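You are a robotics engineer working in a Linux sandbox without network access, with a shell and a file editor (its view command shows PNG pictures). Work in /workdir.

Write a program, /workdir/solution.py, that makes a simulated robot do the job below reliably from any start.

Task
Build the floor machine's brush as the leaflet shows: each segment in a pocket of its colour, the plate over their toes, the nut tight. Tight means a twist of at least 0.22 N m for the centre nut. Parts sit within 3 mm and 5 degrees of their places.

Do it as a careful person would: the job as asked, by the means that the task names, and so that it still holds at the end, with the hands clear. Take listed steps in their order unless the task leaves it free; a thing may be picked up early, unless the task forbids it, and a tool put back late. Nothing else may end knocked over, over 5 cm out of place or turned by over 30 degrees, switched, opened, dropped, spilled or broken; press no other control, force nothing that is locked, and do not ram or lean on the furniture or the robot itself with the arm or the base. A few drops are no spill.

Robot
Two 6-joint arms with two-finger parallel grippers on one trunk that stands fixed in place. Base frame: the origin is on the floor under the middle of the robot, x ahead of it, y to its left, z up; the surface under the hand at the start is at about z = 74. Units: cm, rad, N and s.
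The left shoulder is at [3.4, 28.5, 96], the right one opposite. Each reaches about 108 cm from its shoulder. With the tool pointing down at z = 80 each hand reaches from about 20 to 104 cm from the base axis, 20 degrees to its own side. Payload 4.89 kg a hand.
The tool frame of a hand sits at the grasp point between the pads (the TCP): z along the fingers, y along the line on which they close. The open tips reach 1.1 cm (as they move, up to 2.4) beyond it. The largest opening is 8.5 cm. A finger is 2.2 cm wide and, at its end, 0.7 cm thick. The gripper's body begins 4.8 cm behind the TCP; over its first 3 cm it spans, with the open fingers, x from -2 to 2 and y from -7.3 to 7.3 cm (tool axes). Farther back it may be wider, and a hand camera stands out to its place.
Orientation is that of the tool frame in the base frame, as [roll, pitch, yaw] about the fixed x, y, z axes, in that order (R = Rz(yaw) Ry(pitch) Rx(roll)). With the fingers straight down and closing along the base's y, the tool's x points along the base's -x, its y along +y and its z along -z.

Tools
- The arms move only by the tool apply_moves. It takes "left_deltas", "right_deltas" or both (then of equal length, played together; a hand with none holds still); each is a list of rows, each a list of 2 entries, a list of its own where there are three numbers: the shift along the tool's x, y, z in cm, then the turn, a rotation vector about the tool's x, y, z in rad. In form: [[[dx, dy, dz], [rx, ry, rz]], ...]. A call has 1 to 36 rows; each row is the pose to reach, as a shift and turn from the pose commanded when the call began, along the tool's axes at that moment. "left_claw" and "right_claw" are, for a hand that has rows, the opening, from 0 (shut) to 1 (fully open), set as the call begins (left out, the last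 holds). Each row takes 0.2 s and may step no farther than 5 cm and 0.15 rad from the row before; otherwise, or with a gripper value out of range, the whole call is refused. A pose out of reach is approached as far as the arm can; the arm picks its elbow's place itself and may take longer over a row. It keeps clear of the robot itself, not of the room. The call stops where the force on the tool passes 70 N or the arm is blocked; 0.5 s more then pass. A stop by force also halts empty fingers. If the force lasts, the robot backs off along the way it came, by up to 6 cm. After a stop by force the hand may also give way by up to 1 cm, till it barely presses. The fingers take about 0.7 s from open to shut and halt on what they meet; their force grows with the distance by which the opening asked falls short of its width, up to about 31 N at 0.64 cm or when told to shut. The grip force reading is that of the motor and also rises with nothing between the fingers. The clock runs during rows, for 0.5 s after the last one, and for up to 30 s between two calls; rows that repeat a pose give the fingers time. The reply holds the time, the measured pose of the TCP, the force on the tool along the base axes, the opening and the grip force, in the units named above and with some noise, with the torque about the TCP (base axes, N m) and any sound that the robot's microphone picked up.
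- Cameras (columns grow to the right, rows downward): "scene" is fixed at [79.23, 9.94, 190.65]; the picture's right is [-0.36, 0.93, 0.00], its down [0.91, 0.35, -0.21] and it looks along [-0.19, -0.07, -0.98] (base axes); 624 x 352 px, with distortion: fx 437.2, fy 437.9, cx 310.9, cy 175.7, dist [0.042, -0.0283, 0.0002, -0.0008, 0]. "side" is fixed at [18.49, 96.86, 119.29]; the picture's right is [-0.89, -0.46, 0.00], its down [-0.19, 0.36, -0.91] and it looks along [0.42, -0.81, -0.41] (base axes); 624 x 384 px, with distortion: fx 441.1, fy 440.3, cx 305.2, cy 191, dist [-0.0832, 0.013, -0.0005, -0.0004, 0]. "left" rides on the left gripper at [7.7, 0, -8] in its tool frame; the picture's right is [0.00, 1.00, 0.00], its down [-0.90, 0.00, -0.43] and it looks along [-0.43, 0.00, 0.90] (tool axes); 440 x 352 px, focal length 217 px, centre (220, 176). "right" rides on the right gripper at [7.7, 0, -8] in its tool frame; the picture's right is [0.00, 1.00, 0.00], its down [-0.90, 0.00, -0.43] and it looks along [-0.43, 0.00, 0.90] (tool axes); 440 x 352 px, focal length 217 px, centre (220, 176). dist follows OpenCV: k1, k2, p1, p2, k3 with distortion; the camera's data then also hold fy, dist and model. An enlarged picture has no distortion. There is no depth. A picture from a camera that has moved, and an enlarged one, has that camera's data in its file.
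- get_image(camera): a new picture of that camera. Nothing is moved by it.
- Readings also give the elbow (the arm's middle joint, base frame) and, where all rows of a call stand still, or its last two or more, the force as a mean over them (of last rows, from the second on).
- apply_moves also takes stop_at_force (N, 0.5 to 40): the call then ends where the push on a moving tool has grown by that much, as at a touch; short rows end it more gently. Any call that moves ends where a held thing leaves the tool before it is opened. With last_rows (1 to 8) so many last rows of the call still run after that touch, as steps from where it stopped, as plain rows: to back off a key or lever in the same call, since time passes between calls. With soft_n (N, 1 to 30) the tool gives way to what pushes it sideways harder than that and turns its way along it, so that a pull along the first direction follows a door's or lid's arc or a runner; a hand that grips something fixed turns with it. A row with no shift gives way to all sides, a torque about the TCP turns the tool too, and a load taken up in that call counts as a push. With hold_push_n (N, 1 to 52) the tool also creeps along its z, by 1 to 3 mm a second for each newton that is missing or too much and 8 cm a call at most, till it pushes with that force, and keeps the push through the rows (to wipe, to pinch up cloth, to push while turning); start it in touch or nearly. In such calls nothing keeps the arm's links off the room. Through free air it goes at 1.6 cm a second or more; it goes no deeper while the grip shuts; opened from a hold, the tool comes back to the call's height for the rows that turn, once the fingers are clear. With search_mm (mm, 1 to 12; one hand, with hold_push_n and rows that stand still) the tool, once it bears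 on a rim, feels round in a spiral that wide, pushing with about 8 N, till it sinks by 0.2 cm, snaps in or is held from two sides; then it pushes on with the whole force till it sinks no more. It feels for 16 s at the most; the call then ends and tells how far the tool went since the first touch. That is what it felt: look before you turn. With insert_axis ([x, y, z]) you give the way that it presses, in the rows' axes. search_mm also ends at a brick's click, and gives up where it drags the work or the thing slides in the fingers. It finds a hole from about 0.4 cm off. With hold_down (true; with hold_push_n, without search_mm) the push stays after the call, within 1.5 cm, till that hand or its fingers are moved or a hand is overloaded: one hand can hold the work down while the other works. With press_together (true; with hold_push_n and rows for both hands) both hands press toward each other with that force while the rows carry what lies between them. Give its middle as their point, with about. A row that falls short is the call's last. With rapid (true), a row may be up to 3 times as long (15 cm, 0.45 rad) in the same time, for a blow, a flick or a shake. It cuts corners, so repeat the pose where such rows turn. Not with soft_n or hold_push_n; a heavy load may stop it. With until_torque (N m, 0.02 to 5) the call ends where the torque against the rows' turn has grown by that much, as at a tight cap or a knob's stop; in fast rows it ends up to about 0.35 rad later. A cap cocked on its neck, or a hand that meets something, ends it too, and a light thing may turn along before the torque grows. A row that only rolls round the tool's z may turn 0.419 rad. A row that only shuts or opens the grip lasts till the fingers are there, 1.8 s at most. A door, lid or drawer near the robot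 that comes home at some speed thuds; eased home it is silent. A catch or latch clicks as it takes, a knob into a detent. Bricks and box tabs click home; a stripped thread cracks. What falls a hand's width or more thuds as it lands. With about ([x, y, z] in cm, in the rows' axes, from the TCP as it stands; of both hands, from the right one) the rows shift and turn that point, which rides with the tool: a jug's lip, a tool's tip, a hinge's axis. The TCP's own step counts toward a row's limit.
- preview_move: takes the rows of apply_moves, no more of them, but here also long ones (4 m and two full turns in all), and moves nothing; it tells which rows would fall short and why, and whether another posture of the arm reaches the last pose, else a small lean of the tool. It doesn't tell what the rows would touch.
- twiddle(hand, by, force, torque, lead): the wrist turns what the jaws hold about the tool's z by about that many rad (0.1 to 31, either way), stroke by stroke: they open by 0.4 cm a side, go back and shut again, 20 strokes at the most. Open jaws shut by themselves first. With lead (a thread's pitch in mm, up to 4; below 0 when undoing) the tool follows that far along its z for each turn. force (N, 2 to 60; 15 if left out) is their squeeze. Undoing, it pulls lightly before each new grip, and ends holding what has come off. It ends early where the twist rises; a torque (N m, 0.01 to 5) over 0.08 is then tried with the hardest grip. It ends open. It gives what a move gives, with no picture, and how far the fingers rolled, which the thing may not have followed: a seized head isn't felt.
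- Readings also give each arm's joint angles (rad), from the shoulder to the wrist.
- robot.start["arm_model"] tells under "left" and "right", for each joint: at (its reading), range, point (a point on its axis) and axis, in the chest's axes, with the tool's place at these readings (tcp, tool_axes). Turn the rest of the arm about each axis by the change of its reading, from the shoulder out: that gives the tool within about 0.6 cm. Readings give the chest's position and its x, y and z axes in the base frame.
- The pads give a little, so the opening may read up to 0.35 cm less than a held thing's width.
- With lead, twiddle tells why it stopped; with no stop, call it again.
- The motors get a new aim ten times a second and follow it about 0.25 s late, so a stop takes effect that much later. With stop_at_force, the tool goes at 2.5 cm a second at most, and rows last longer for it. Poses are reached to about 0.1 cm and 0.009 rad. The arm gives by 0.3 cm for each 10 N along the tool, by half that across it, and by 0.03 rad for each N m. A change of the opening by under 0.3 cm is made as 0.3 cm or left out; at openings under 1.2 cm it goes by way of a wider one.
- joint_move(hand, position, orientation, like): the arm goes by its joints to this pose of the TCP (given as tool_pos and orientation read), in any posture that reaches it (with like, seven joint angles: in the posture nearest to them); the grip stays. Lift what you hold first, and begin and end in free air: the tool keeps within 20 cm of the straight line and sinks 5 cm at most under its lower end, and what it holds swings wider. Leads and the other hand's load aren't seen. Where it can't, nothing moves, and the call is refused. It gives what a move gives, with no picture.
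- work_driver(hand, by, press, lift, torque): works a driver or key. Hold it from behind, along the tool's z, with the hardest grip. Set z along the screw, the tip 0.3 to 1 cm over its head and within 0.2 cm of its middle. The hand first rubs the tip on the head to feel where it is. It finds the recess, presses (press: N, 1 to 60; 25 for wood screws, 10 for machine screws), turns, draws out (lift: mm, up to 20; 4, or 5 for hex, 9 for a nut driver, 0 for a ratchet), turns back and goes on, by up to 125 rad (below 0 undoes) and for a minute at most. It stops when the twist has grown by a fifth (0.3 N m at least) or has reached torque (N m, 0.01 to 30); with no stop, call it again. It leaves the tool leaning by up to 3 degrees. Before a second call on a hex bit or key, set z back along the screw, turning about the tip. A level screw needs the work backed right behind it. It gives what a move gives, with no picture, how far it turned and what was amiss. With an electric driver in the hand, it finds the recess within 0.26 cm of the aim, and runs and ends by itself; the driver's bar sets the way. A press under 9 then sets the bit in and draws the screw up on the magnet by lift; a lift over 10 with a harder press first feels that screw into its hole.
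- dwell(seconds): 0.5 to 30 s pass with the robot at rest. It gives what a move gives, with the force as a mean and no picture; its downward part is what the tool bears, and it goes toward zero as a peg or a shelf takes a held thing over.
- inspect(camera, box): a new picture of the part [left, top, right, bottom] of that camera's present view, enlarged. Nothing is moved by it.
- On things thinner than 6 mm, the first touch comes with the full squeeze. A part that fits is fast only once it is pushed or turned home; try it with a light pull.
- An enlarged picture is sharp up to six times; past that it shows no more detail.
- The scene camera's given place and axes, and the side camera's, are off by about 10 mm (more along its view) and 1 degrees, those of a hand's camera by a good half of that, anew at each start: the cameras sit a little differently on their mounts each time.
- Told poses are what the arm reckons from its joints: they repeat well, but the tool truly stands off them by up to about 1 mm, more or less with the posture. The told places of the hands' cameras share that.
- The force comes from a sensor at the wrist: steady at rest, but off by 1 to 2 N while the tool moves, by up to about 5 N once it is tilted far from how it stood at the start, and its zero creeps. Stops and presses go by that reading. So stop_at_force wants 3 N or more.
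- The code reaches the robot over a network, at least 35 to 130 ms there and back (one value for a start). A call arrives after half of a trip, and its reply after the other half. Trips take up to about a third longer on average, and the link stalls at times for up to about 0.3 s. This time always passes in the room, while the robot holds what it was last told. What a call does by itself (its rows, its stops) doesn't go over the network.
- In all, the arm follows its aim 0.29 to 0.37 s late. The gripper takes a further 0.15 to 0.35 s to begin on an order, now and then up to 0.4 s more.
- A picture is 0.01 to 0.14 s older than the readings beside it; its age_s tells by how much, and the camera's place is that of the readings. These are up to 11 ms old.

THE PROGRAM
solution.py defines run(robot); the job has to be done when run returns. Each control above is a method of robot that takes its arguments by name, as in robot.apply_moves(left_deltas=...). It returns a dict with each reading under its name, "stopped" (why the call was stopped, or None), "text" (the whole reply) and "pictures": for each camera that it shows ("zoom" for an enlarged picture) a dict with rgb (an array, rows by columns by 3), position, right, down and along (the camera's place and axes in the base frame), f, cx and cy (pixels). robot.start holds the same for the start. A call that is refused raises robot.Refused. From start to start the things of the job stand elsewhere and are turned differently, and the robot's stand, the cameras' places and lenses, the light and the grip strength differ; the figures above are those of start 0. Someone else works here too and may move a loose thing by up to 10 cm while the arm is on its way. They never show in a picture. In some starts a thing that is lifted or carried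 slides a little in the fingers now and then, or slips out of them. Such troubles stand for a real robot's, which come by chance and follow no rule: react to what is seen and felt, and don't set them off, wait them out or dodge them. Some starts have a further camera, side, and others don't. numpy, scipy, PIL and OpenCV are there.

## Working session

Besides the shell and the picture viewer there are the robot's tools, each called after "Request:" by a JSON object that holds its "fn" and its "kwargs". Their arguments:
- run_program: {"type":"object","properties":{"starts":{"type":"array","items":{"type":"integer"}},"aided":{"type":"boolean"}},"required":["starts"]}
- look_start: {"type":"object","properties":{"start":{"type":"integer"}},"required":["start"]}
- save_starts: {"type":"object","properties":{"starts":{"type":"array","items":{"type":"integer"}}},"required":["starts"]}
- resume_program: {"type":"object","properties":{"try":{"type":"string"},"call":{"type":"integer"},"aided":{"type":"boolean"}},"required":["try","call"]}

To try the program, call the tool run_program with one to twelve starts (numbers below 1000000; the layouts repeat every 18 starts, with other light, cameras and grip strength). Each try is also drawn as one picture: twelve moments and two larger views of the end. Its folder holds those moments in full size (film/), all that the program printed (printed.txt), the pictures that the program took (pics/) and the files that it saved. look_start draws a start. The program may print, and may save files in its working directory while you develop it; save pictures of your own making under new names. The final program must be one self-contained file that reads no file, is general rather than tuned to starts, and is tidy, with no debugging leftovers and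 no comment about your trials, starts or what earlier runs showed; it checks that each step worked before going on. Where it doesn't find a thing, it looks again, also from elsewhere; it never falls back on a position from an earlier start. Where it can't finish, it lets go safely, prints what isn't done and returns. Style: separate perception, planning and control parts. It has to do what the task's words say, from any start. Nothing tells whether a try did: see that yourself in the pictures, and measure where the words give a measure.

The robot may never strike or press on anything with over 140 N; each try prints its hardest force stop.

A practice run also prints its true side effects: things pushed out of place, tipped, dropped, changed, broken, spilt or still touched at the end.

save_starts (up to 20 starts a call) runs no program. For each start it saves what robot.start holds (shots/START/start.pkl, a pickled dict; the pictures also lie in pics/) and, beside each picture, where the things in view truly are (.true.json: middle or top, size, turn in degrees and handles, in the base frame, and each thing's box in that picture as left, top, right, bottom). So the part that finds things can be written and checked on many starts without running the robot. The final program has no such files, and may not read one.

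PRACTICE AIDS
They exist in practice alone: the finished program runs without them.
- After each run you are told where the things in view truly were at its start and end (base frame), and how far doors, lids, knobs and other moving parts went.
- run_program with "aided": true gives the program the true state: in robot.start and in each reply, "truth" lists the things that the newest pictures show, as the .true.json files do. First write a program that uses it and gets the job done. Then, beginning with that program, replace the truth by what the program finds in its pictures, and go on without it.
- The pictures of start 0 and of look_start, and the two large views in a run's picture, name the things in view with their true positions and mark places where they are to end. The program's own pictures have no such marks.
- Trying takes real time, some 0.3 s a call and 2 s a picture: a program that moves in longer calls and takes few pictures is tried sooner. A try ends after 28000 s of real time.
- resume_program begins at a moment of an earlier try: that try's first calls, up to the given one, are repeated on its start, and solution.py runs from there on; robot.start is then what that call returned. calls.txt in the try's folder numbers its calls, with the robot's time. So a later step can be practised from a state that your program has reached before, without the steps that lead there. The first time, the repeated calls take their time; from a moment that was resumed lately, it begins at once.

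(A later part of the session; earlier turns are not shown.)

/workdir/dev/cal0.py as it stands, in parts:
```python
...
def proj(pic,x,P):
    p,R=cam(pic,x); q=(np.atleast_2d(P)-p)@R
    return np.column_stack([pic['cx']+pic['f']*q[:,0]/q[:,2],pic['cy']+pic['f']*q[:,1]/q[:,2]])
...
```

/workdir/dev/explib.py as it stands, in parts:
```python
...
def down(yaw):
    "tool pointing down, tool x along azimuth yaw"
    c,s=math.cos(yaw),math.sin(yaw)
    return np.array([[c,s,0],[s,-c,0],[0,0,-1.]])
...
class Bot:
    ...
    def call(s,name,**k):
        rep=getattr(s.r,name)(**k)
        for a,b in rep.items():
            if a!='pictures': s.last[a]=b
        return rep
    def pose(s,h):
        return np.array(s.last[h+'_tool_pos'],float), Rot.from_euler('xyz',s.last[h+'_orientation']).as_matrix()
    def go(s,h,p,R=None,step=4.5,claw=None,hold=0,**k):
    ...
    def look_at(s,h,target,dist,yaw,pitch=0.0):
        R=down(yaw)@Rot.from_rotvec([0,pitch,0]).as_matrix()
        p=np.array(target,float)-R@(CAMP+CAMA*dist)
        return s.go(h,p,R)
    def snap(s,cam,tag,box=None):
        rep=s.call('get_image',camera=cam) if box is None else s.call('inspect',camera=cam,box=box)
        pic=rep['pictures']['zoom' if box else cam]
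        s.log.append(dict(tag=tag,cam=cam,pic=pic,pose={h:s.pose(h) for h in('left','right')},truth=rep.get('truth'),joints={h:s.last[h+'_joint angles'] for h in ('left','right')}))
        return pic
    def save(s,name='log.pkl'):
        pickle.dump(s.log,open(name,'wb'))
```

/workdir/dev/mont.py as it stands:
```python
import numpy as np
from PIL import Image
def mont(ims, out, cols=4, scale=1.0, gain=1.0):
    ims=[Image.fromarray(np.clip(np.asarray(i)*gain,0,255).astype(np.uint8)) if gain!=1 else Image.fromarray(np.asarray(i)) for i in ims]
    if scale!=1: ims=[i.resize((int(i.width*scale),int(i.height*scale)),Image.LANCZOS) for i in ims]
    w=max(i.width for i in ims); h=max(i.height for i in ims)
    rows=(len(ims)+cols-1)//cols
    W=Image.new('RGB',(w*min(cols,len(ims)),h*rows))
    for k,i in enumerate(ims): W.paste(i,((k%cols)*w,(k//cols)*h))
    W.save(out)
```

```bash
cd /workdir; cat > dev/geo0.py <<'EOF'
import sys; sys.path.insert(0,'dev')
from cal0 import *
from mont import *
v=pickle.load(open('dev/cal0.pkl','rb')); x=v[:6]
def box(x0,x1,y0,y1,z0,z1):
    c=np.array([[a,b,d] for a in(x0,x1) for b in (y0,y1) for d in (z0,z1)])
    return [(c[i],c[j]) for i in range(8) for j in range(i) if bin(i^j).count('1')==1]
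def circ(r,z,n=48,ph=0):
    a=np.arange(n+1)*2*np.pi/n+ph; P=np.column_stack([r*np.cos(a),r*np.sin(a),np.full(n+1,z)]); return list(zip(P[:-1],P[1:]))
def draw(pic,edges,o,yaw,S=2,x=x):
    im=cv2.resize(np.clip(pic['rgb']*1.6,0,255).astype(np.uint8),None,fx=S,fy=S,interpolation=cv2.INTER_CUBIC)
    R=Rot.from_euler('z',yaw).as_matrix()
    for a,b in edges:
        q=(proj(pic,x,np.array([R@a+o,R@b+o]))*S-0.5)*16
        cv2.line(im,tuple(q[0].astype(int)),tuple(q[1].astype(int)),(0,255,255),1,cv2.LINE_AA,4)
    return im
if __name__=='__main__':
    E=box(-3.5,4.5,-1.5,1.5,0,1.6)+box(-4.5,-3.5,-1,1,0,0.8)+box(-3.3,4.3,-1.3,1.3,5.1,5.1)
    ims=[draw(l['pic'],E,np.array([56.66,30.96,74.1]),np.radians(-31)) for l in L if l['tag']=='seg']
    mont([ims[0],ims[1],ims[2],ims[4]],'view/a.png',2)
EOF
python3 dev/geo0.py
```

```text
(no output)
```

View /workdir/view/a.png

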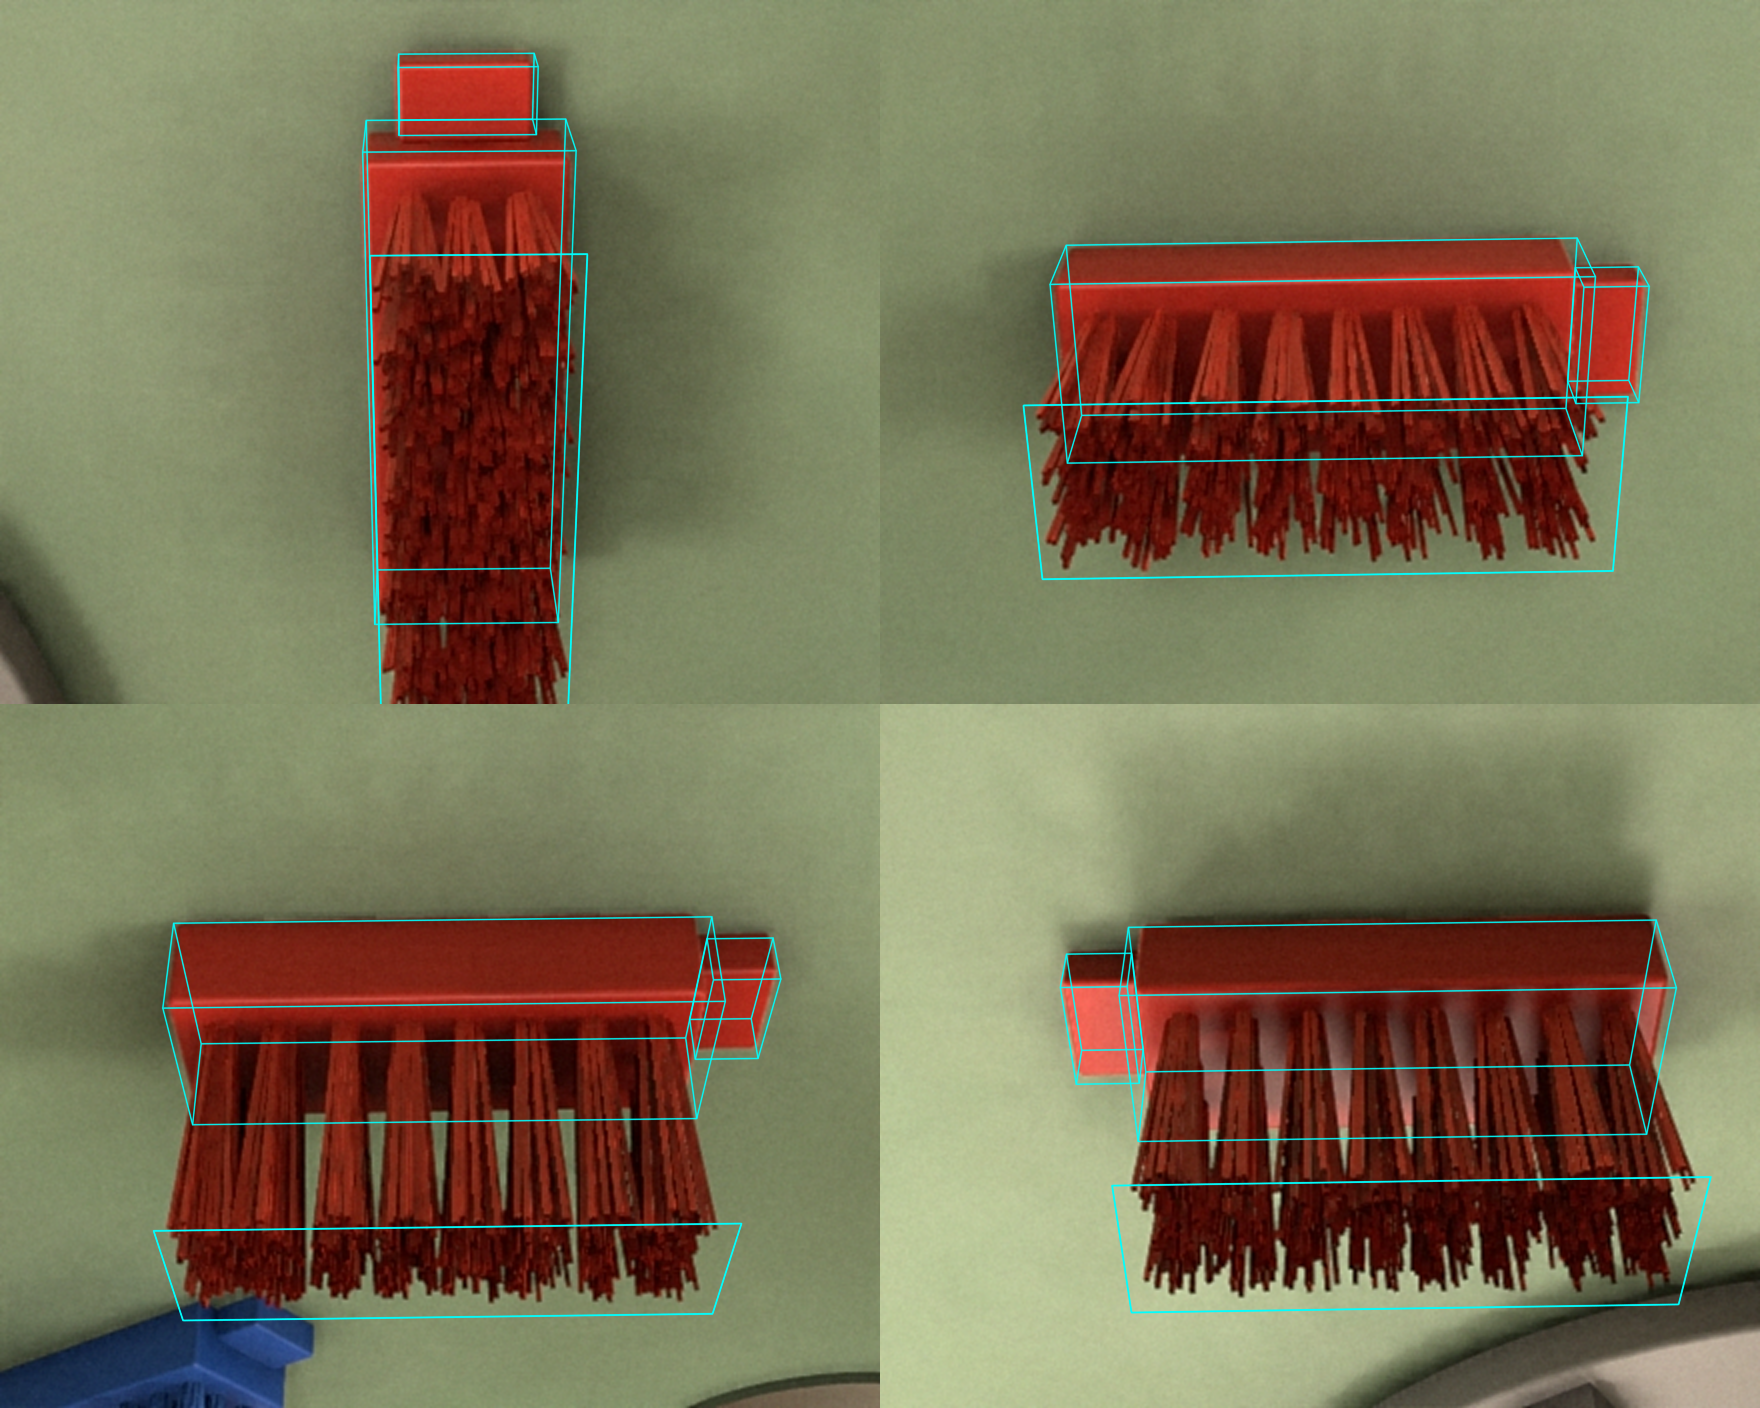

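```bash
cd /workdir; cat > dev/geo1.py <<'EOF'
import sys; sys.path.insert(0,'dev')
from geo0 import *
E=[]
for k in range(8):
    R=Rot.from_euler('z',k*np.pi/4).as_matrix()
    for a,b in box(5.6,13.3,-1.6,1.6,0.6,0.6)+box(5.6,13.6,-1.9,1.9,0.6,0.6): E.append((R@a,R@b))
E+=circ(4.0/np.cos(np.pi/8),0.6,8,np.pi/8)+circ(0.4,3.9,12)+circ(14,0)
D=[l for l in L if l['tag']=='disczoom']
ims=[draw(l['pic'],E,np.array([v[6],v[7],v[8]-0.03]),v[9],2) for l in (D[3],D[5])]
P=[l for l in L if l['tag']=='plate']
ims+=[draw(l['pic'],circ(5,0.3)+circ(5,0)+circ(1.6,1.6)+circ(1.6,0.3)+circ(0.43,1.6),np.array([58.85,53.25,74.1]),0,2) for l in P[:2]]
mont(ims,'view/a.png',2)
EOF
python3 dev/geo1.py
```

```text
(no output)
```

View /workdir/view/a.png

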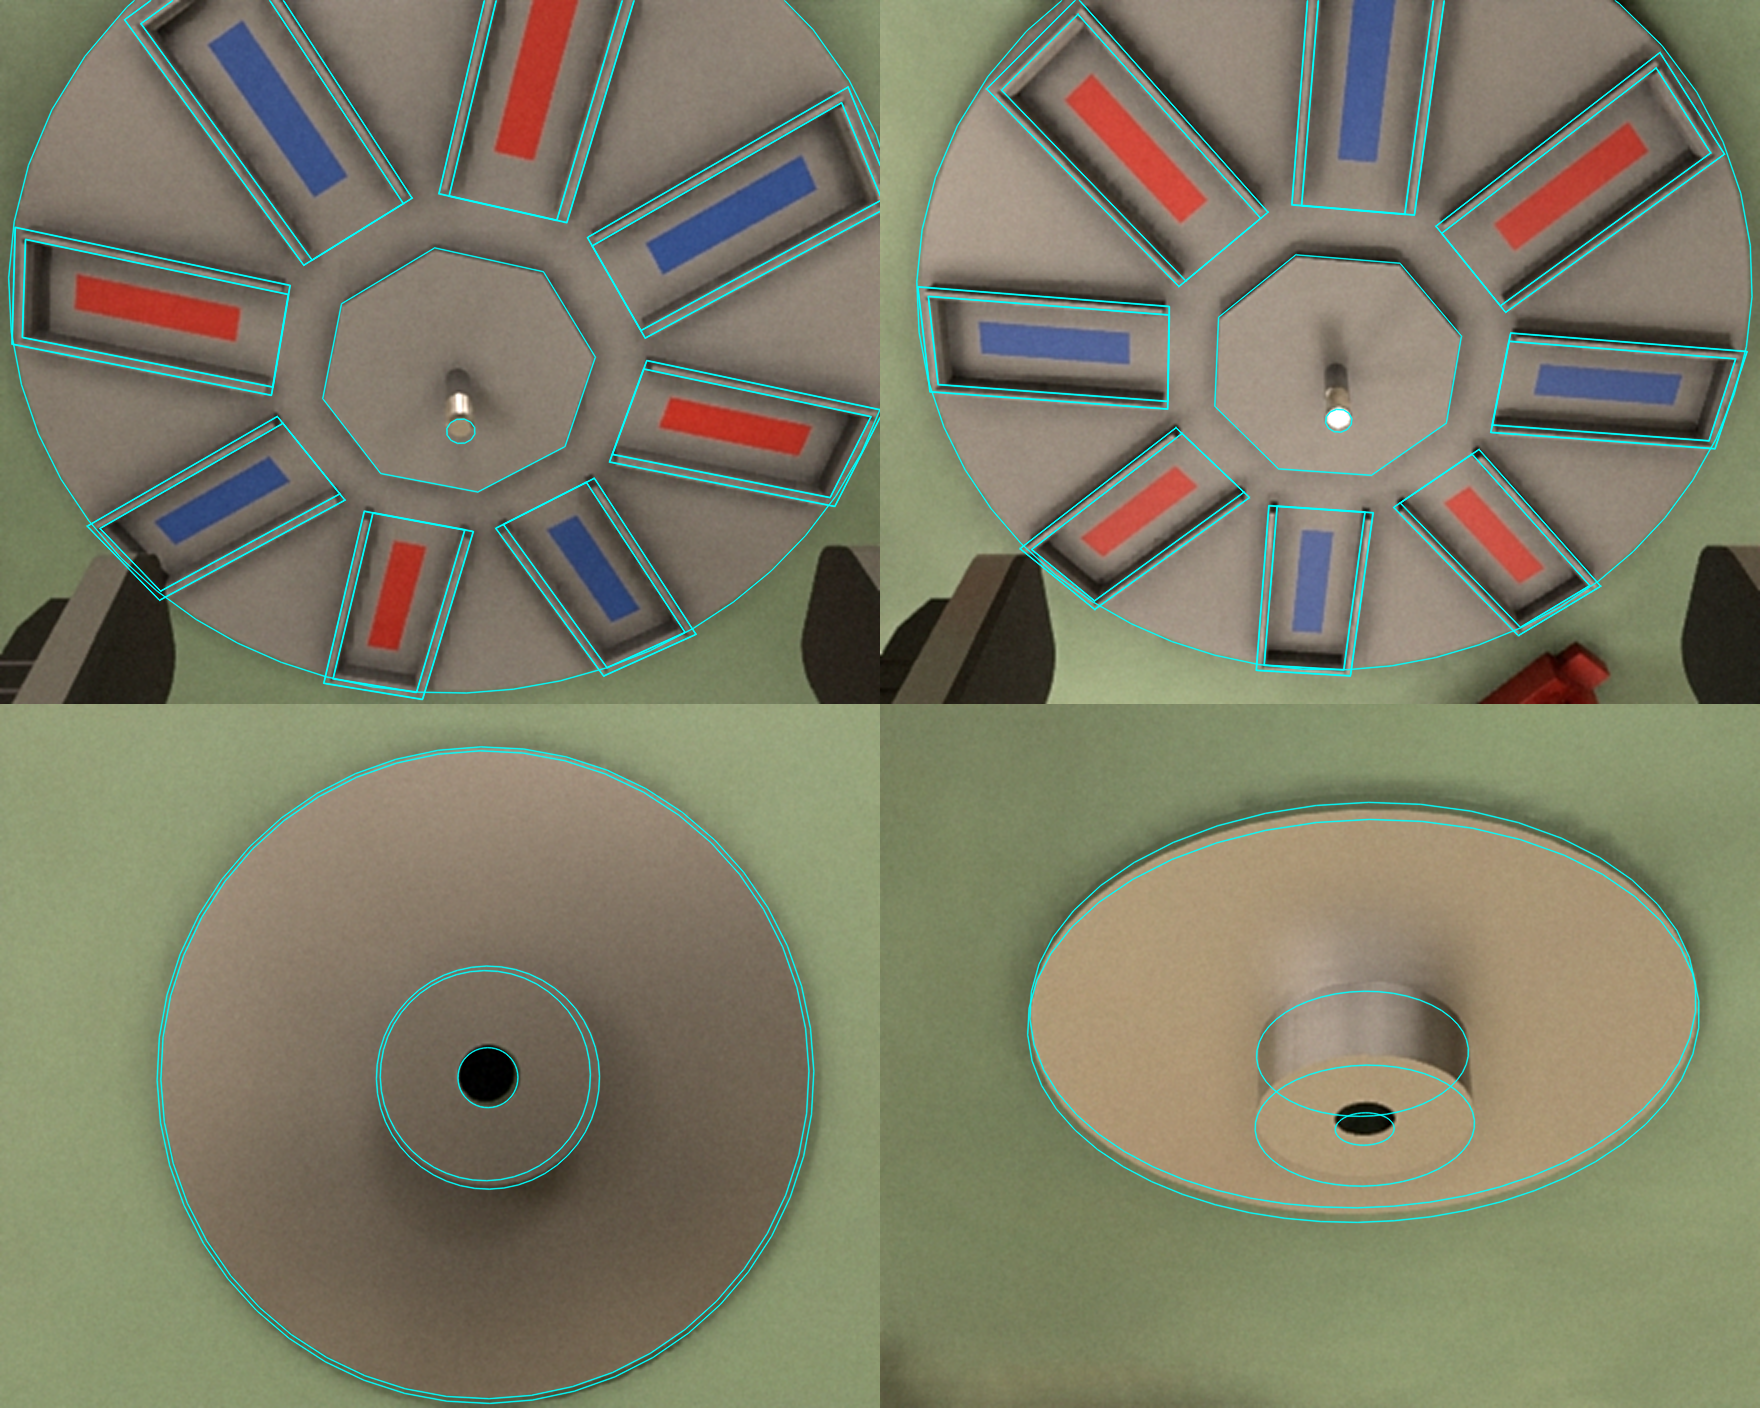

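```bash
cd /workdir; cat > dev/e2.py <<'EOF'
def run(robot):
    b=Bot(robot); pi=math.pi
    for w in (1.0,0.55,0.36,0.1):
        b.go('left',[42,30,77.5],down(pi),claw=w,hold=4)
        rep=b.go('left',[42,30,74.5],step=0.15,stop_at_force=4)
    print(rep['text'])
    b.go('left',[42,30,90],claw=0.6)
    D=np.array([54.95,7.75,75.3]); dy=math.radians(3.3)
    for pitch in (0.43,-0.3):
        b.look_at('left',D+[-9*math.cos(dy),-9*math.sin(dy),0],20,pi+dy+0.9,pitch); b.go('left',*b.pose('left'),hold=1)
        rep=b.call('get_image',camera='left'); print({k:v for k,v in rep.items() if k!='pictures'})
        b.snap('left','pocket',[155,124,285,228])
    b.look_at('left',D+[0,0,2],20,pi,-0.5);b.go('left',*b.pose('left'),hold=1); b.snap('left','stud',[170,136,270,216])
    b.go('left',[50,30,90],down(pi))
    for S,a,k,flip in (([56.6,30.9],-31,2,1),([75.4,47.9],-81,4,0)):
        a=math.radians(a); u=np.array([math.cos(a),math.sin(a),0])
        G=np.array([S[0],S[1],0])+0.5*u
        R=down(a+pi*flip)
        b.go('left',G+[0,0,86],R,claw=0.6,hold=1); b.snap('left','pre')
        b.go('left',G+[0,0,77.1],R,hold=1);b.go('left',G+[0,0,77.1],R,hold=1)
        rep=b.go('left',G+[0,0,77.1],R,claw=0,hold=4)
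        b.snap('left','held')
        b.go('left',G+[0,0,86],R,hold=3)
        b.snap('left','held'); print([t for t in b.last['truth'] if t['centre'][2]>77 and 'seg' in t['name']])
        pa=dy+k*pi/4; u=np.array([math.cos(pa),math.sin(pa),0]); R2=down(pa+pi*flip)
        T=np.array([D[0],D[1],0])+9.15*u
        b.go('left',T+[0,0,86],R2,hold=1)
        b.snap('left','held'); print([t for t in b.last['truth'] if t['centre'][2]>77 and 'seg' in t['name']])
        b.go('left',T+[0,0,79.6],R2,hold=1); b.go('left',T+[0,0,79.4],R2,hold=1)
        b.snap('left','held'); b.snap('side','side',[280,160,410,240])
        rep=b.go('left',T+[0,0,77.6],R2,step=0.15,stop_at_force=5); print(rep['text'])
        b.snap('left','held'); b.snap('side','side',[280,160,410,240])
        b.go('left',*b.pose('left'),claw=0.5,hold=4)
        b.go('left',T+[0,0,88],R2,hold=1); b.snap('left','after')
        print([t for t in b.last['truth'] if t['centre'][2]>77 and 'seg' in t['name']], T-0.5*u)
        b.go('left',[50,30,90],down(pi))
    b.save()
EOF
cat dev/explib.py dev/e2.py > solution.py
```

```text
(no output)
```

Request:
{"fn": "run_program", "kwargs": {"starts": [0], "aided": true}}

```text
start 0: the program ran to its end; ended at 81 s after 63 calls; force stops 0; side effects: none; picture: runs/004_start0/film.png
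truly, at the start (base frame, cm): brush disc middle [54.9, 7.7, 76.5], turned 3.0 degrees; brush segment middle [75.4, 47.9, 76.5], turned -81.0 degrees; brush segment middle [70.4, 38.9, 76.5], turned 3.0 degrees; brush segment middle [48.3, -31.0, 76.5], turned 60.0 degrees; brush segment middle [73.7, 29.5, 76.5], turned -105.0 degrees; brush segment middle [50.8, -11.4, 76.5], turned -169.0 degrees; brush segment middle [67.8, -43.0, 76.5], turned 119.0 degrees; brush segment middle [56.6, 30.9, 76.5], turned -31.0 degrees; brush segment middle [76.7, -30.8, 76.5], turned -113.0 degrees; clamp plate middle [58.8, 53.2, 74.8], turned 55.0 degrees; centre nut middle [66.2, -16.7, 74.8], turned -38.0 degrees; brush leaflet middle [86.1, -2.6, 87.3], turned -86.0 degrees
truly, at the end (base frame, cm): brush disc middle [54.9, 7.7, 76.5], turned 3.0 degrees; brush segment middle [46.4, 7.3, 77.9], turned -177.0 degrees; brush segment middle [70.4, 38.9, 76.5], turned 3.0 degrees; brush segment middle [48.3, -31.0, 76.5], turned 60.0 degrees; brush segment middle [73.7, 29.5, 76.5], turned -105.0 degrees; brush segment middle [50.8, -11.4, 76.5], turned -169.0 degrees; brush segment middle [67.8, -43.0, 76.5], turned 119.0 degrees; brush segment middle [54.4, 16.3, 78.3], turned 93.0 degrees; brush segment middle [76.7, -30.8, 76.5], turned -113.0 degrees; clamp plate middle [58.8, 53.2, 74.8], turned 55.0 degrees; centre nut middle [66.2, -16.7, 74.8], turned -38.0 degrees; brush leaflet middle [86.1, -2.6, 87.3], turned -86.0 degrees
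.21] rot err [0.002 0.    0.007] stop None F [0.0, 0.4, -0.4] w 3.0 30.4 t 70.2 []
[{'name': 'brush segment', 'centre': [46.0, 7.3, 85.6], 'size': [9.0, 3.0, 5.1], 'yaw': -177.0, 'tilt': 0, 'foot_top_z': [83.0, 88.2]}, {'name': 'brush segment', 'centre': [54.4, 16.3, 78.3], 'size': [9.0, 3.0, 5.1], 'yaw': 93.0, 'tilt': 5, 'foot_top_z': [75.4, 81.3]}]
left go [45.815  7.223 79.6  ] -> [45.8   7.25 79.58] rot err [ 0.002 -0.    -0.002] stop None F [0.3, -0.3, -0.3] w 3.0 30.6 t 71.7 []
left go [45.815  7.223 79.4  ] -> [45.83  7.24 79.38] rot err [ 0.002 -0.002 -0.002] stop None F [-0.1, -0.2, -0.2] w 3.0 30.2 t 72.8 []
left go [45.815  7.223 77.6  ] -> [45.97  7.22 78.56] rot err [ 0.001 -0.    -0.002] stop stopped in row 8 (left hand): the force on the tool changed by as much as was asked; the commanded pose now lies on the row's line, as far along as the tool got F [0.9, -0.1, 0.9] w 3.0 30.2 t 75.2 []
time: 75.2
left_tool_pos: [45.97, 7.22, 78.56]
left_orientation: [-3.141, 0.0, -3.082]
left_wrist_force: [0.9, -0.1, 0.9]
left_moment: [0.02, 0.03, 0.02]
left_width: 3.0
left_finger_force: 30.2
left_joint angles: [0.461, 0.44, 0.0, 2.07, 2.512, 1.571, 0.52]
left_elbow: [21.91, 33.31, 134.4]
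right_tool_pos: [53.14, -26.38, 99.27]
right_orientation: [-3.142, 0.0, 3.142]
right_wrist_force: [-0.4, 0.5, 0.1]
right_moment: [-0.08, -0.06, 0.01]
right_width: 8.53
right_finger_force: 0.0
right_joint angles: [0.047, 0.038, 0.0, 1.925, 1.963, 1.571, 0.047]
right_elbow: [7.6, -41.2, 138.48]
left joints allow a turn about the tool's z of: [3.491, -2.443]
chest position: [0.0, -0.0, 95.98]
chest axes: [[1.0, 0.0, 0.0], [0.0, 1.0, 0.0], [0.0, 0.0, 1.0]]
stopped in row 8 (left hand): the force on the tool changed by as much as was asked; the commanded pose now lies on the row's line, as far along as the tool got
left go [45.97  7.22 78.56] -> [45.84  7.2  78.57] rot err [0. 0. 0.] stop None F [0.2, 0.1, 0.1] w 4.28 0.1 t 77.6 []
left go [45.815  7.223 88.   ] -> [45.8   7.23 88.  ] rot err [ 0.001 -0.    -0.002] stop None F [0.2, 0.2, -0.2] w 4.33 0.0 t 79.1 []
[{'name': 'brush segment', 'centre': [46.4, 7.3, 77.9], 'size': [9.0, 3.0, 5.1], 'yaw': -177.0, 'tilt': 0, 'foot_top_z': [75.4, 80.5]}, {'name': 'brush segment', 'centre': [54.4, 16.3, 78.3], 'size': [9.0, 3.0, 5.1], 'yaw': 93.0, 'tilt': 5, 'foot_top_z': [75.4, 81.3]}] [46.314  7.252  0.   ]
left go [50. 30. 90.] -> [50.16 29.98 90.04] rot err [-0.004 -0.     0.009] stop None F [0.0, -0.7, 0.2] w 4.33 0.0 t 81.3 []
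```

```bash
cd /workdir; grep -v -E '^(left_|right_|chest|time:|left joints|stopped in)' runs/004_start0/printed.txt | sed 's/the force on the tool changed.*tool got/FORCE/' | cut -c1-330; python3 -c "
import pickle,sys
sys.path.insert(0,'dev')
from mont import *
L=pickle.load(open('runs/004_start0/log.pkl','rb'))
print([l['tag'] for l in L])
mont([l['pic']['rgb'] for l in L if l['tag'] in('pocket','stud','pre','held','after')][:16],'view/a.png',4,1,1.4)
"
```

```text
left go [42.  30.  77.5] -> [41.99 29.95 77.5 ] rot err [-0.001  0.    -0.   ] stop None F [0.3, 0.0, 0.0] w 8.53 0.1 t 3.1 []
left go [42.  30.  74.5] -> [42.02 29.97 75.09] rot err [0. 0. 0.] stop stopped in row 19 (left hand): FORCE F [0.2, -0.2, 0.0] w 8.53 0.2 t 7.5 []
left go [42.  30.  77.5] -> [41.97 30.06 77.46] rot err [-0.001  0.002 -0.   ] stop None F [0.0, 0.0, -0.5] w 4.72 0.0 t 9.2 []
left go [42.  30.  74.5] -> [42.   29.99 76.16] rot err [0. 0. 0.] stop stopped in row 11 (left hand): FORCE F [0.3, 0.1, 0.3] w 4.72 0.0 t 12.1 []
left go [42.  30.  77.5] -> [42.   29.99 77.47] rot err [-0.001  0.002 -0.   ] stop None F [0.1, -0.2, -0.7] w 3.04 0.1 t 13.8 []
left go [42.  30.  74.5] -> [41.96 29.97 76.34] rot err [0. 0. 0.] stop stopped in row 10 (left hand): FORCE F [0.3, 0.0, 0.5] w 3.04 0.1 t 16.3 []
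left go [42.  30.  77.5] -> [42.07 30.02 77.52] rot err [-0.001 -0.002 -0.   ] stop None F [0.1, 0.0, -0.7] w 0.88 0.0 t 18.0 []
left go [42.  30.  74.5] -> [42.04 30.01 76.44] rot err [0. 0. 0.] stop stopped in row 10 (left hand): FORCE F [0.1, 0.3, 0.5] w 0.88 0.0 t 20.6 []
left go [42. 30. 90.] -> [42.   30.06 90.01] rot err [ 0.001 -0.003 -0.001] stop None F [0.4, -0.3, -0.3] w 5.17 0.0 t 22.1 []
left go [47.892  9.971 84.81 ] -> [47.8   9.9  84.81] rot err [-0.005  0.003  0.007] stop None F [-0.8, 0.8, 0.8] w 5.17 0.1 t 24.4 []
left go [47.8   9.9  84.81] -> [47.8   9.91 84.81] rot err [ 0.004 -0.    -0.003] stop None F [-0.4, 0.7, 0.4] w 5.17 0.1 t 25.5 []
{'stopped': None, 'text': 'taken', 'taken': '', 'truth': [{'name': 'brush disc', 'centre': [54.9, 7.7, 76.5], 'size': [28.0, 28.0, 5.1], 'yaw': 3.0, 'tilt': 0, 'foot_top_z': [74.0, 79.1]}, {'name': 'brush segment', 'centre': [75.4, 47.9, 76.5], 'size': [9.0, 3.0, 5.1], 'yaw': -81.0, 'tilt': 0, 'foot_top_z': [74.0, 79.1]}, {'name
left go [43.752  4.087 84.62 ] -> [43.8   4.14 84.59] rot err [-0.001  0.    -0.001] stop None F [0.1, -0.6, -0.2] w 5.17 0.0 t 27.6 []
left go [43.8   4.14 84.59] -> [43.8   4.14 84.6 ] rot err [0.    0.002 0.002] stop None F [0.2, -0.4, -0.3] w 5.17 0.1 t 28.7 []
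{'stopped': None, 'text': 'taken', 'taken': '', 'truth': [{'name': 'brush disc', 'centre': [54.9, 7.7, 76.5], 'size': [28.0, 28.0, 5.1], 'yaw': 3.0, 'tilt': 0, 'foot_top_z': [74.0, 79.1]}, {'name': 'brush segment', 'centre': [75.4, 47.9, 76.5], 'size': [9.0, 3.0, 5.1], 'yaw': -81.0, 'tilt': 0, 'foot_top_z': [74.0, 79.1]}, {'name
left go [49.329  7.75  85.67 ] -> [49.27  7.75 85.73] rot err [-0.001 -0.002 -0.003] stop None F [-0.3, -1.5, -0.2] w 5.17 0.0 t 31.1 []
left go [49.27  7.75 85.73] -> [49.27  7.75 85.73] rot err [-0.001 -0.    -0.002] stop None F [-0.2, -1.6, -0.5] w 5.17 0.2 t 32.2 []
left go [50. 30. 90.] -> [50.04 30.04 90.02] rot err [ 0.004 -0.002  0.004] stop None F [-0.3, 0.0, -0.1] w 5.17 0.1 t 34.2 []
left go [57.029 30.642 86.   ] -> [57.09 30.61 86.  ] rot err [-0.008  0.009 -0.001] stop None F [-0.3, -0.1, 0.0] w 5.17 0.0 t 35.9 []
left go [57.029 30.642 77.1  ] -> [57.   30.57 77.11] rot err [ 0.004 -0.003 -0.003] stop None F [0.3, 0.1, 0.0] w 5.17 0.0 t 37.4 []
left go [57.029 30.642 77.1  ] -> [57.06 30.69 77.11] rot err [ 0.004 -0.003  0.006] stop None F [0.3, 0.1, 0.5] w 5.17 0.0 t 38.5 []
left go [57.029 30.642 77.1  ] -> [57.01 30.58 77.12] rot err [-0.004  0.005 -0.001] stop None F [-0.2, -0.1, 0.2] w 3.0 30.6 t 40.1 []
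left go [57.029 30.642 86.   ] -> [57.   30.72 85.98] rot err [-0.001 -0.003 -0.003] stop None F [0.0, 0.0, -1.0] w 3.0 30.6 t 42.0 []
[{'name': 'brush segment', 'centre': [56.6, 30.9, 85.4], 'size': [9.0, 3.0, 5.1], 'yaw': -31.0, 'tilt': 1, 'foot_top_z': [82.8, 88.0]}]
left go [54.423 16.885 86.   ] -> [54.4  16.89 85.99] rot err [0.004 0.004 0.005] stop None F [0.3, 0.3, -0.7] w 3.0 31.1 t 46.2 []
[{'name': 'brush segment', 'centre': [54.4, 16.4, 85.4], 'size': [9.0, 3.0, 5.1], 'yaw': 93.0, 'tilt': 0, 'foot_top_z': [82.8, 88.0]}]
left go [54.423 16.885 79.6  ] -> [54.35 16.9  79.6 ] rot err [-0.002 -0.005 -0.001] stop None F [-0.1, -0.2, -0.4] w 3.0 30.6 t 47.6 []
left go [54.423 16.885 79.4  ] -> [54.47 16.85 79.38] rot err [-0.001  0.004 -0.002] stop None F [0.0, 0.2, -0.6] w 3.0 30.8 t 48.7 []
left go [54.423 16.885 77.6  ] -> [54.49 16.85 79.3 ] rot err [-0.001  0.002 -0.002] stop stopped in row 3 (left hand): FORCE F [0.4, -0.4, 0.1] w 3.0 31.5 t 50.2 []
left go [54.49 16.85 79.3 ] -> [54.49 16.85 79.3 ] rot err [0. 0. 0.] stop None F [0.1, 0.0, 0.3] w 4.28 0.1 t 52.5 []
left go [54.423 16.885 88.   ] -> [54.41 16.97 87.99] rot err [-0.004 -0.     0.007] stop None F [0.1, 0.0, -0.4] w 4.28 0.2 t 53.8 []
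[{'name': 'brush segment', 'centre': [54.4, 16.3, 78.3], 'size': [9.0, 3.0, 5.1], 'yaw': 93.0, 'tilt': 5, 'foot_top_z': [75.4, 81.3]}] [54.452 16.386  0.   ]
left go [50. 30. 90.] -> [49.94 29.9  89.98] rot err [ 0.001 -0.002 -0.004] stop None F [0.2, -0.4, -0.2] w 4.28 0.1 t 57.0 []
left go [75.478 47.406 86.   ] -> [75.44 47.5  86.12] rot err [-0.    -0.002 -0.001] stop None F [0.0, -0.2, 0.0] w 5.08 0.0 t 60.5 []
left go [75.478 47.406 77.1  ] -> [75.44 47.34 77.05] rot err [ 0.002 -0.002  0.001] stop None F [0.0, -0.2, 0.2] w 5.08 0.2 t 62.2 []
left go [75.478 47.406 77.1  ] -> [75.54 47.37 77.06] rot err [ 0.002 -0.002  0.001] stop None F [0.0, -0.1, 0.2] w 5.08 0.0 t 63.3 []
left go [75.478 47.406 77.1  ] -> [75.43 47.45 77.16] rot err [-0.006  0.002  0.001] stop None F [0.3, 0.0, 0.3] w 3.0 29.9 t 65.0 []
left go [75.478 47.406 86.   ] -> [75.47 47.47 85.96] rot err [ 0.004 -0.002 -0.009] stop None F [0.1, 0.4, -0.6] w 3.0 30.2 t 66.8 []
[{'name': 'brush segment', 'centre': [75.4, 47.9, 85.3], 'size': [9.0, 3.0, 5.1], 'yaw': -81.0, 'tilt': 1, 'foot_top_z': [82.8, 87.9]}, {'name': 'brush segment', 'centre': [54.4, 16.3, 78.3], 'size': [9.0, 3.0, 5.1], 'yaw': 93.0, 'tilt': 5, 'foot_top_z': [75.4, 81.3]}]
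left go [45.815  7.223 86.   ] -> [45.58  7.28 86.21] rot err [0.002 0.    0.007] stop None F [0.0, 0.4, -0.4] w 3.0 30.4 t 70.2 []
[{'name': 'brush segment', 'centre': [46.0, 7.3, 85.6], 'size': [9.0, 3.0, 5.1], 'yaw': -177.0, 'tilt': 0, 'foot_top_z': [83.0, 88.2]}, {'name': 'brush segment', 'centre': [54.4, 16.3, 78.3], 'size': [9.0, 3.0, 5.1], 'yaw': 93.0, 'tilt': 5, 'foot_top_z': [75.4, 81.3]}]
left go [45.815  7.223 79.6  ] -> [45.8   7.25 79.58] rot err [ 0.002 -0.    -0.002] stop None F [0.3, -0.3, -0.3] w 3.0 30.6 t 71.7 []
left go [45.815  7.223 79.4  ] -> [45.83  7.24 79.38] rot err [ 0.002 -0.002 -0.002] stop None F [-0.1, -0.2, -0.2] w 3.0 30.2 t 72.8 []
left go [45.815  7.223 77.6  ] -> [45.97  7.22 78.56] rot err [ 0.001 -0.    -0.002] stop stopped in row 8 (left hand): FORCE F [0.9, -0.1, 0.9] w 3.0 30.2 t 75.2 []
left go [45.97  7.22 78.56] -> [45.84  7.2  78.57] rot err [0. 0. 0.] stop None F [0.2, 0.1, 0.1] w 4.28 0.1 t 77.6 []
left go [45.815  7.223 88.   ] -> [45.8   7.23 88.  ] rot err [ 0.001 -0.    -0.002] stop None F [0.2, 0.2, -0.2] w 4.33 0.0 t 79.1 []
[{'name': 'brush segment', 'centre': [46.4, 7.3, 77.9], 'size': [9.0, 3.0, 5.1], 'yaw': -177.0, 'tilt': 0, 'foot_top_z': [75.4, 80.5]}, {'name': 'brush segment', 'centre': [54.4, 16.3, 78.3], 'size': [9.0, 3.0, 5.1], 'yaw': 93.0, 'tilt': 5, 'foot_top_z': [75.4, 81.3]}] [46.314  7.252  0.   ]
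left go [50. 30. 90.] -> [50.16 29.98 90.04] rot err [-0.004 -0.     0.009] stop None F [0.0, -0.7, 0.2] w 4.33 0.0 t 81.3 []
['pocket', 'pocket', 'stud', 'pre', 'held', 'held', 'held', 'held', 'side', 'held', 'side', 'after', 'pre', 'held', 'held', 'held', 'held', 'side', 'held', 'side', 'after']
```

View /workdir/view/a.png

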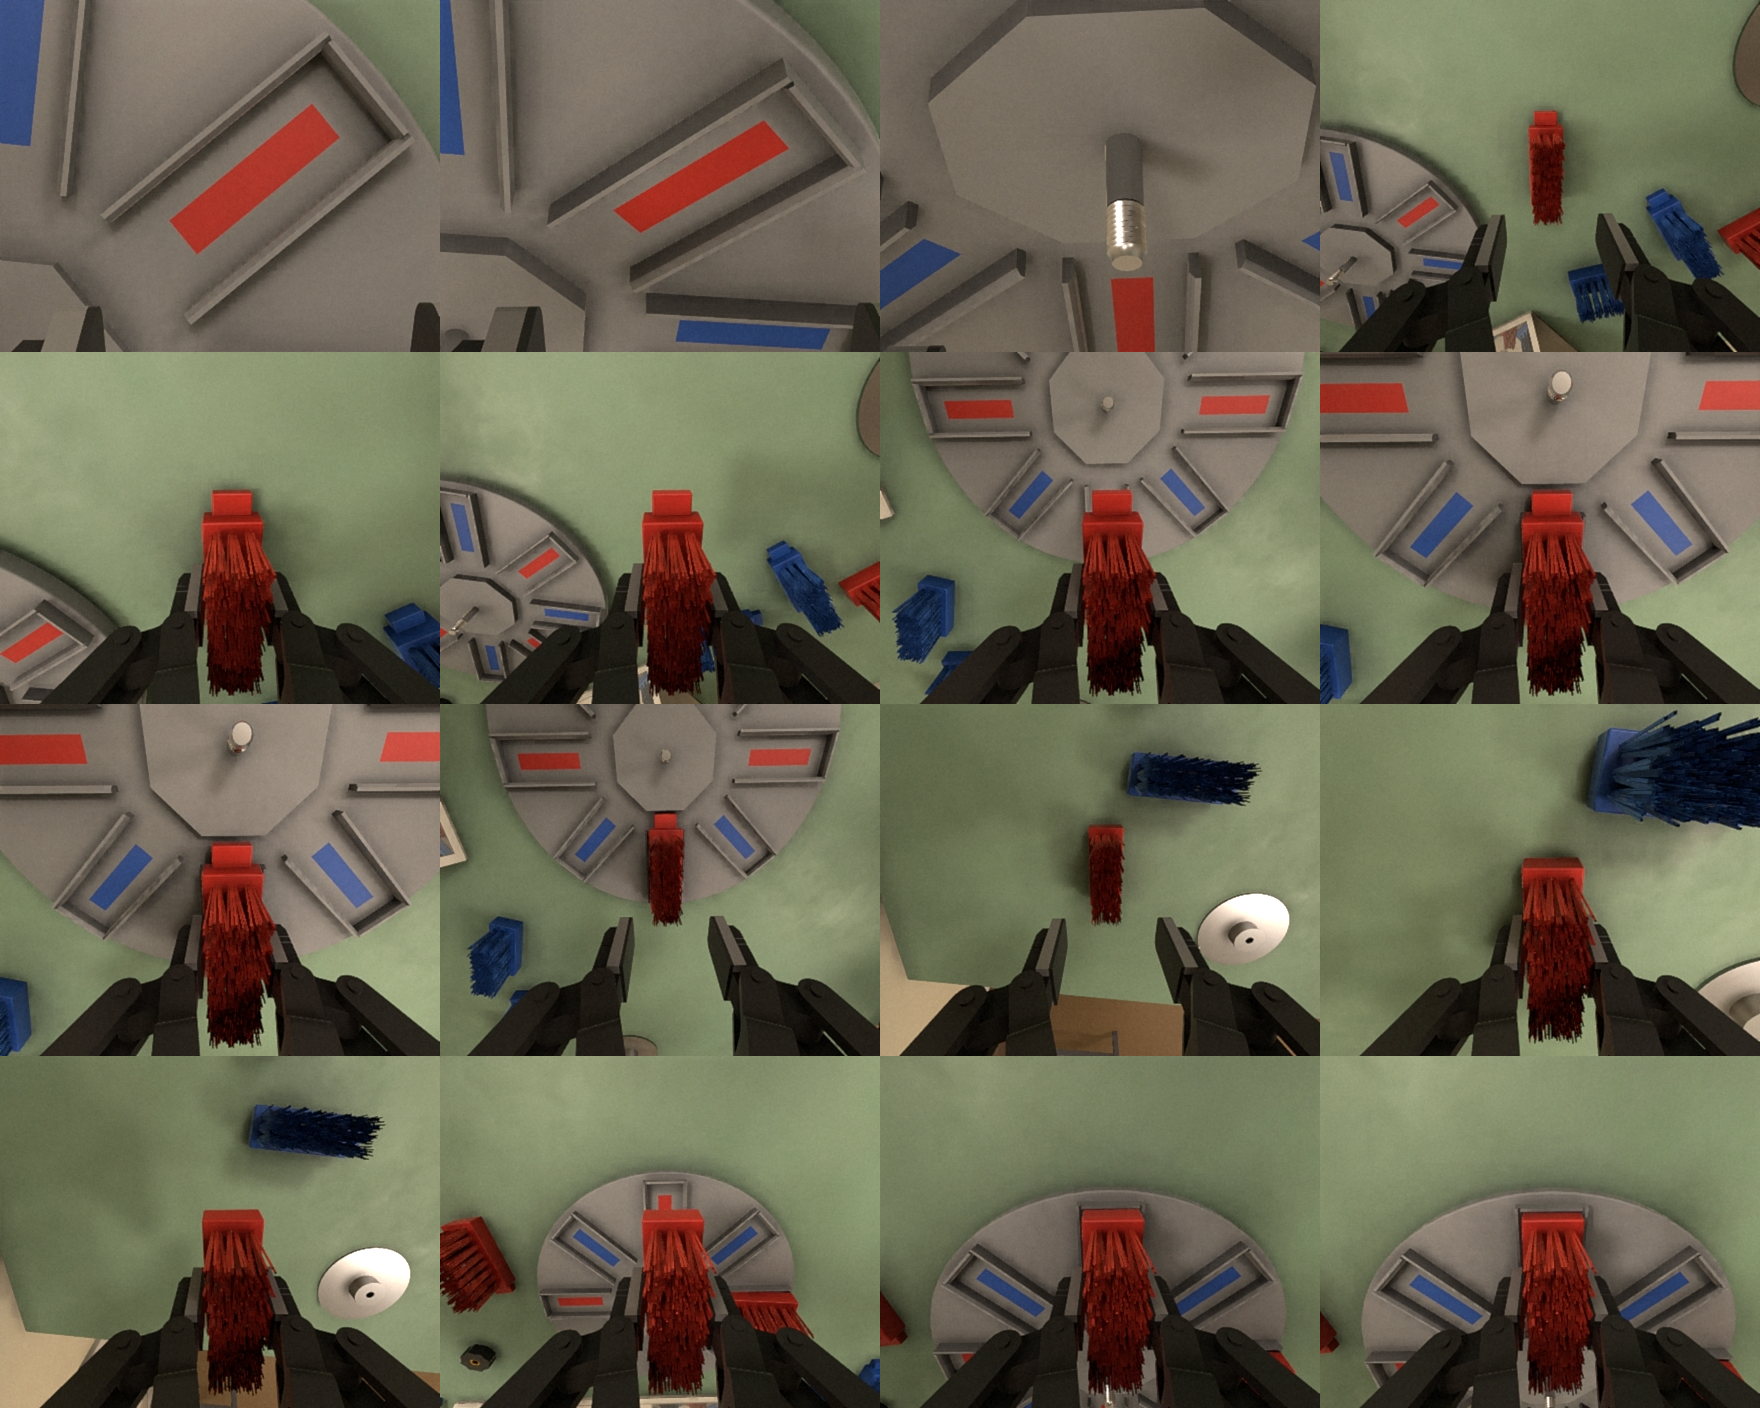

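```bash
cd /workdir; cat > dev/geo2.py <<'EOF'
import sys; sys.path.insert(0,'dev')
from geo0 import *
L=pickle.load(open('runs/004_start0/log.pkl','rb'))
E=[]
for k in range(8):
    R=Rot.from_euler('z',k*np.pi/4).as_matrix()
    for a,b in box(5.6,13.1,-1.58,1.58,0,0.0)+box(5.6,13.4,-1.88,1.88,0.8,0.8)+box(7,12,-.6,.6,0,0): E.append((R@a,R@b))
E+=circ(4.0/np.cos(np.pi/8),0.6,8,np.pi/8)+circ(0.4,3.7,12)+circ(0.4,0.6,12)+circ(0.4,2.2,12)
ims=[draw(l['pic'],E,np.array([v[6],v[7],v[8]]),v[9],2) for l in L[:3]]
ims.append(cv2.resize(np.clip(L[1]['pic']['rgb']*1.6,0,255).astype(np.uint8),None,fx=2,fy=2,interpolation=cv2.INTER_CUBIC))
mont(ims,'view/a.png',2)
EOF
python3 dev/geo2.py
cat > dev/e3.py <<'EOF'
def run(robot):
    b=Bot(robot); pi=math.pi
    b.go('left',[50,25,85],down(pi+0.7),hold=2)
    cum=np.zeros(3); p0,R0=b.pose('left')
    def show(tag):
        p,R=b.pose('left'); print(tag,'cmd',cum,'meas',R0.T@(p-p0),'rot',Rot.from_matrix(R0.T@R).as_rotvec(),b.last['left_joint angles'])
    for d in [(0,0,0),(0,0,0),(.05,0,0),(.05,0,0),(.05,0,0),(-.05,0,0),(-.05,0,0),(-.05,0,0),(0,.05,0),(0,.05,0),(0,-.05,0),(0,-.05,0),(0,0,1),(0,0,1),(0,0,-1),(0,0,-1),(2,0,0),(-2,0,0),(0,2,0),(0,-2,0)]:
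        b.call('apply_moves',left_deltas=[[list(d),[0,0,0]]]); cum+=d; show('move ')
        b.call('dwell',seconds=0.6); show('dwell')
    for i in range(3):
        pic=b.snap('left','x'); print(pic['position'],pic['right'],pic['along'])
    print(b.call('dwell',seconds=0.6)['text'])
    print(b.call('preview_move',left_deltas=[[[-60,0,0],[0,0,0]]]))
EOF
cat dev/explib.py dev/e3.py > solution.py
```

```text
(no output)
```

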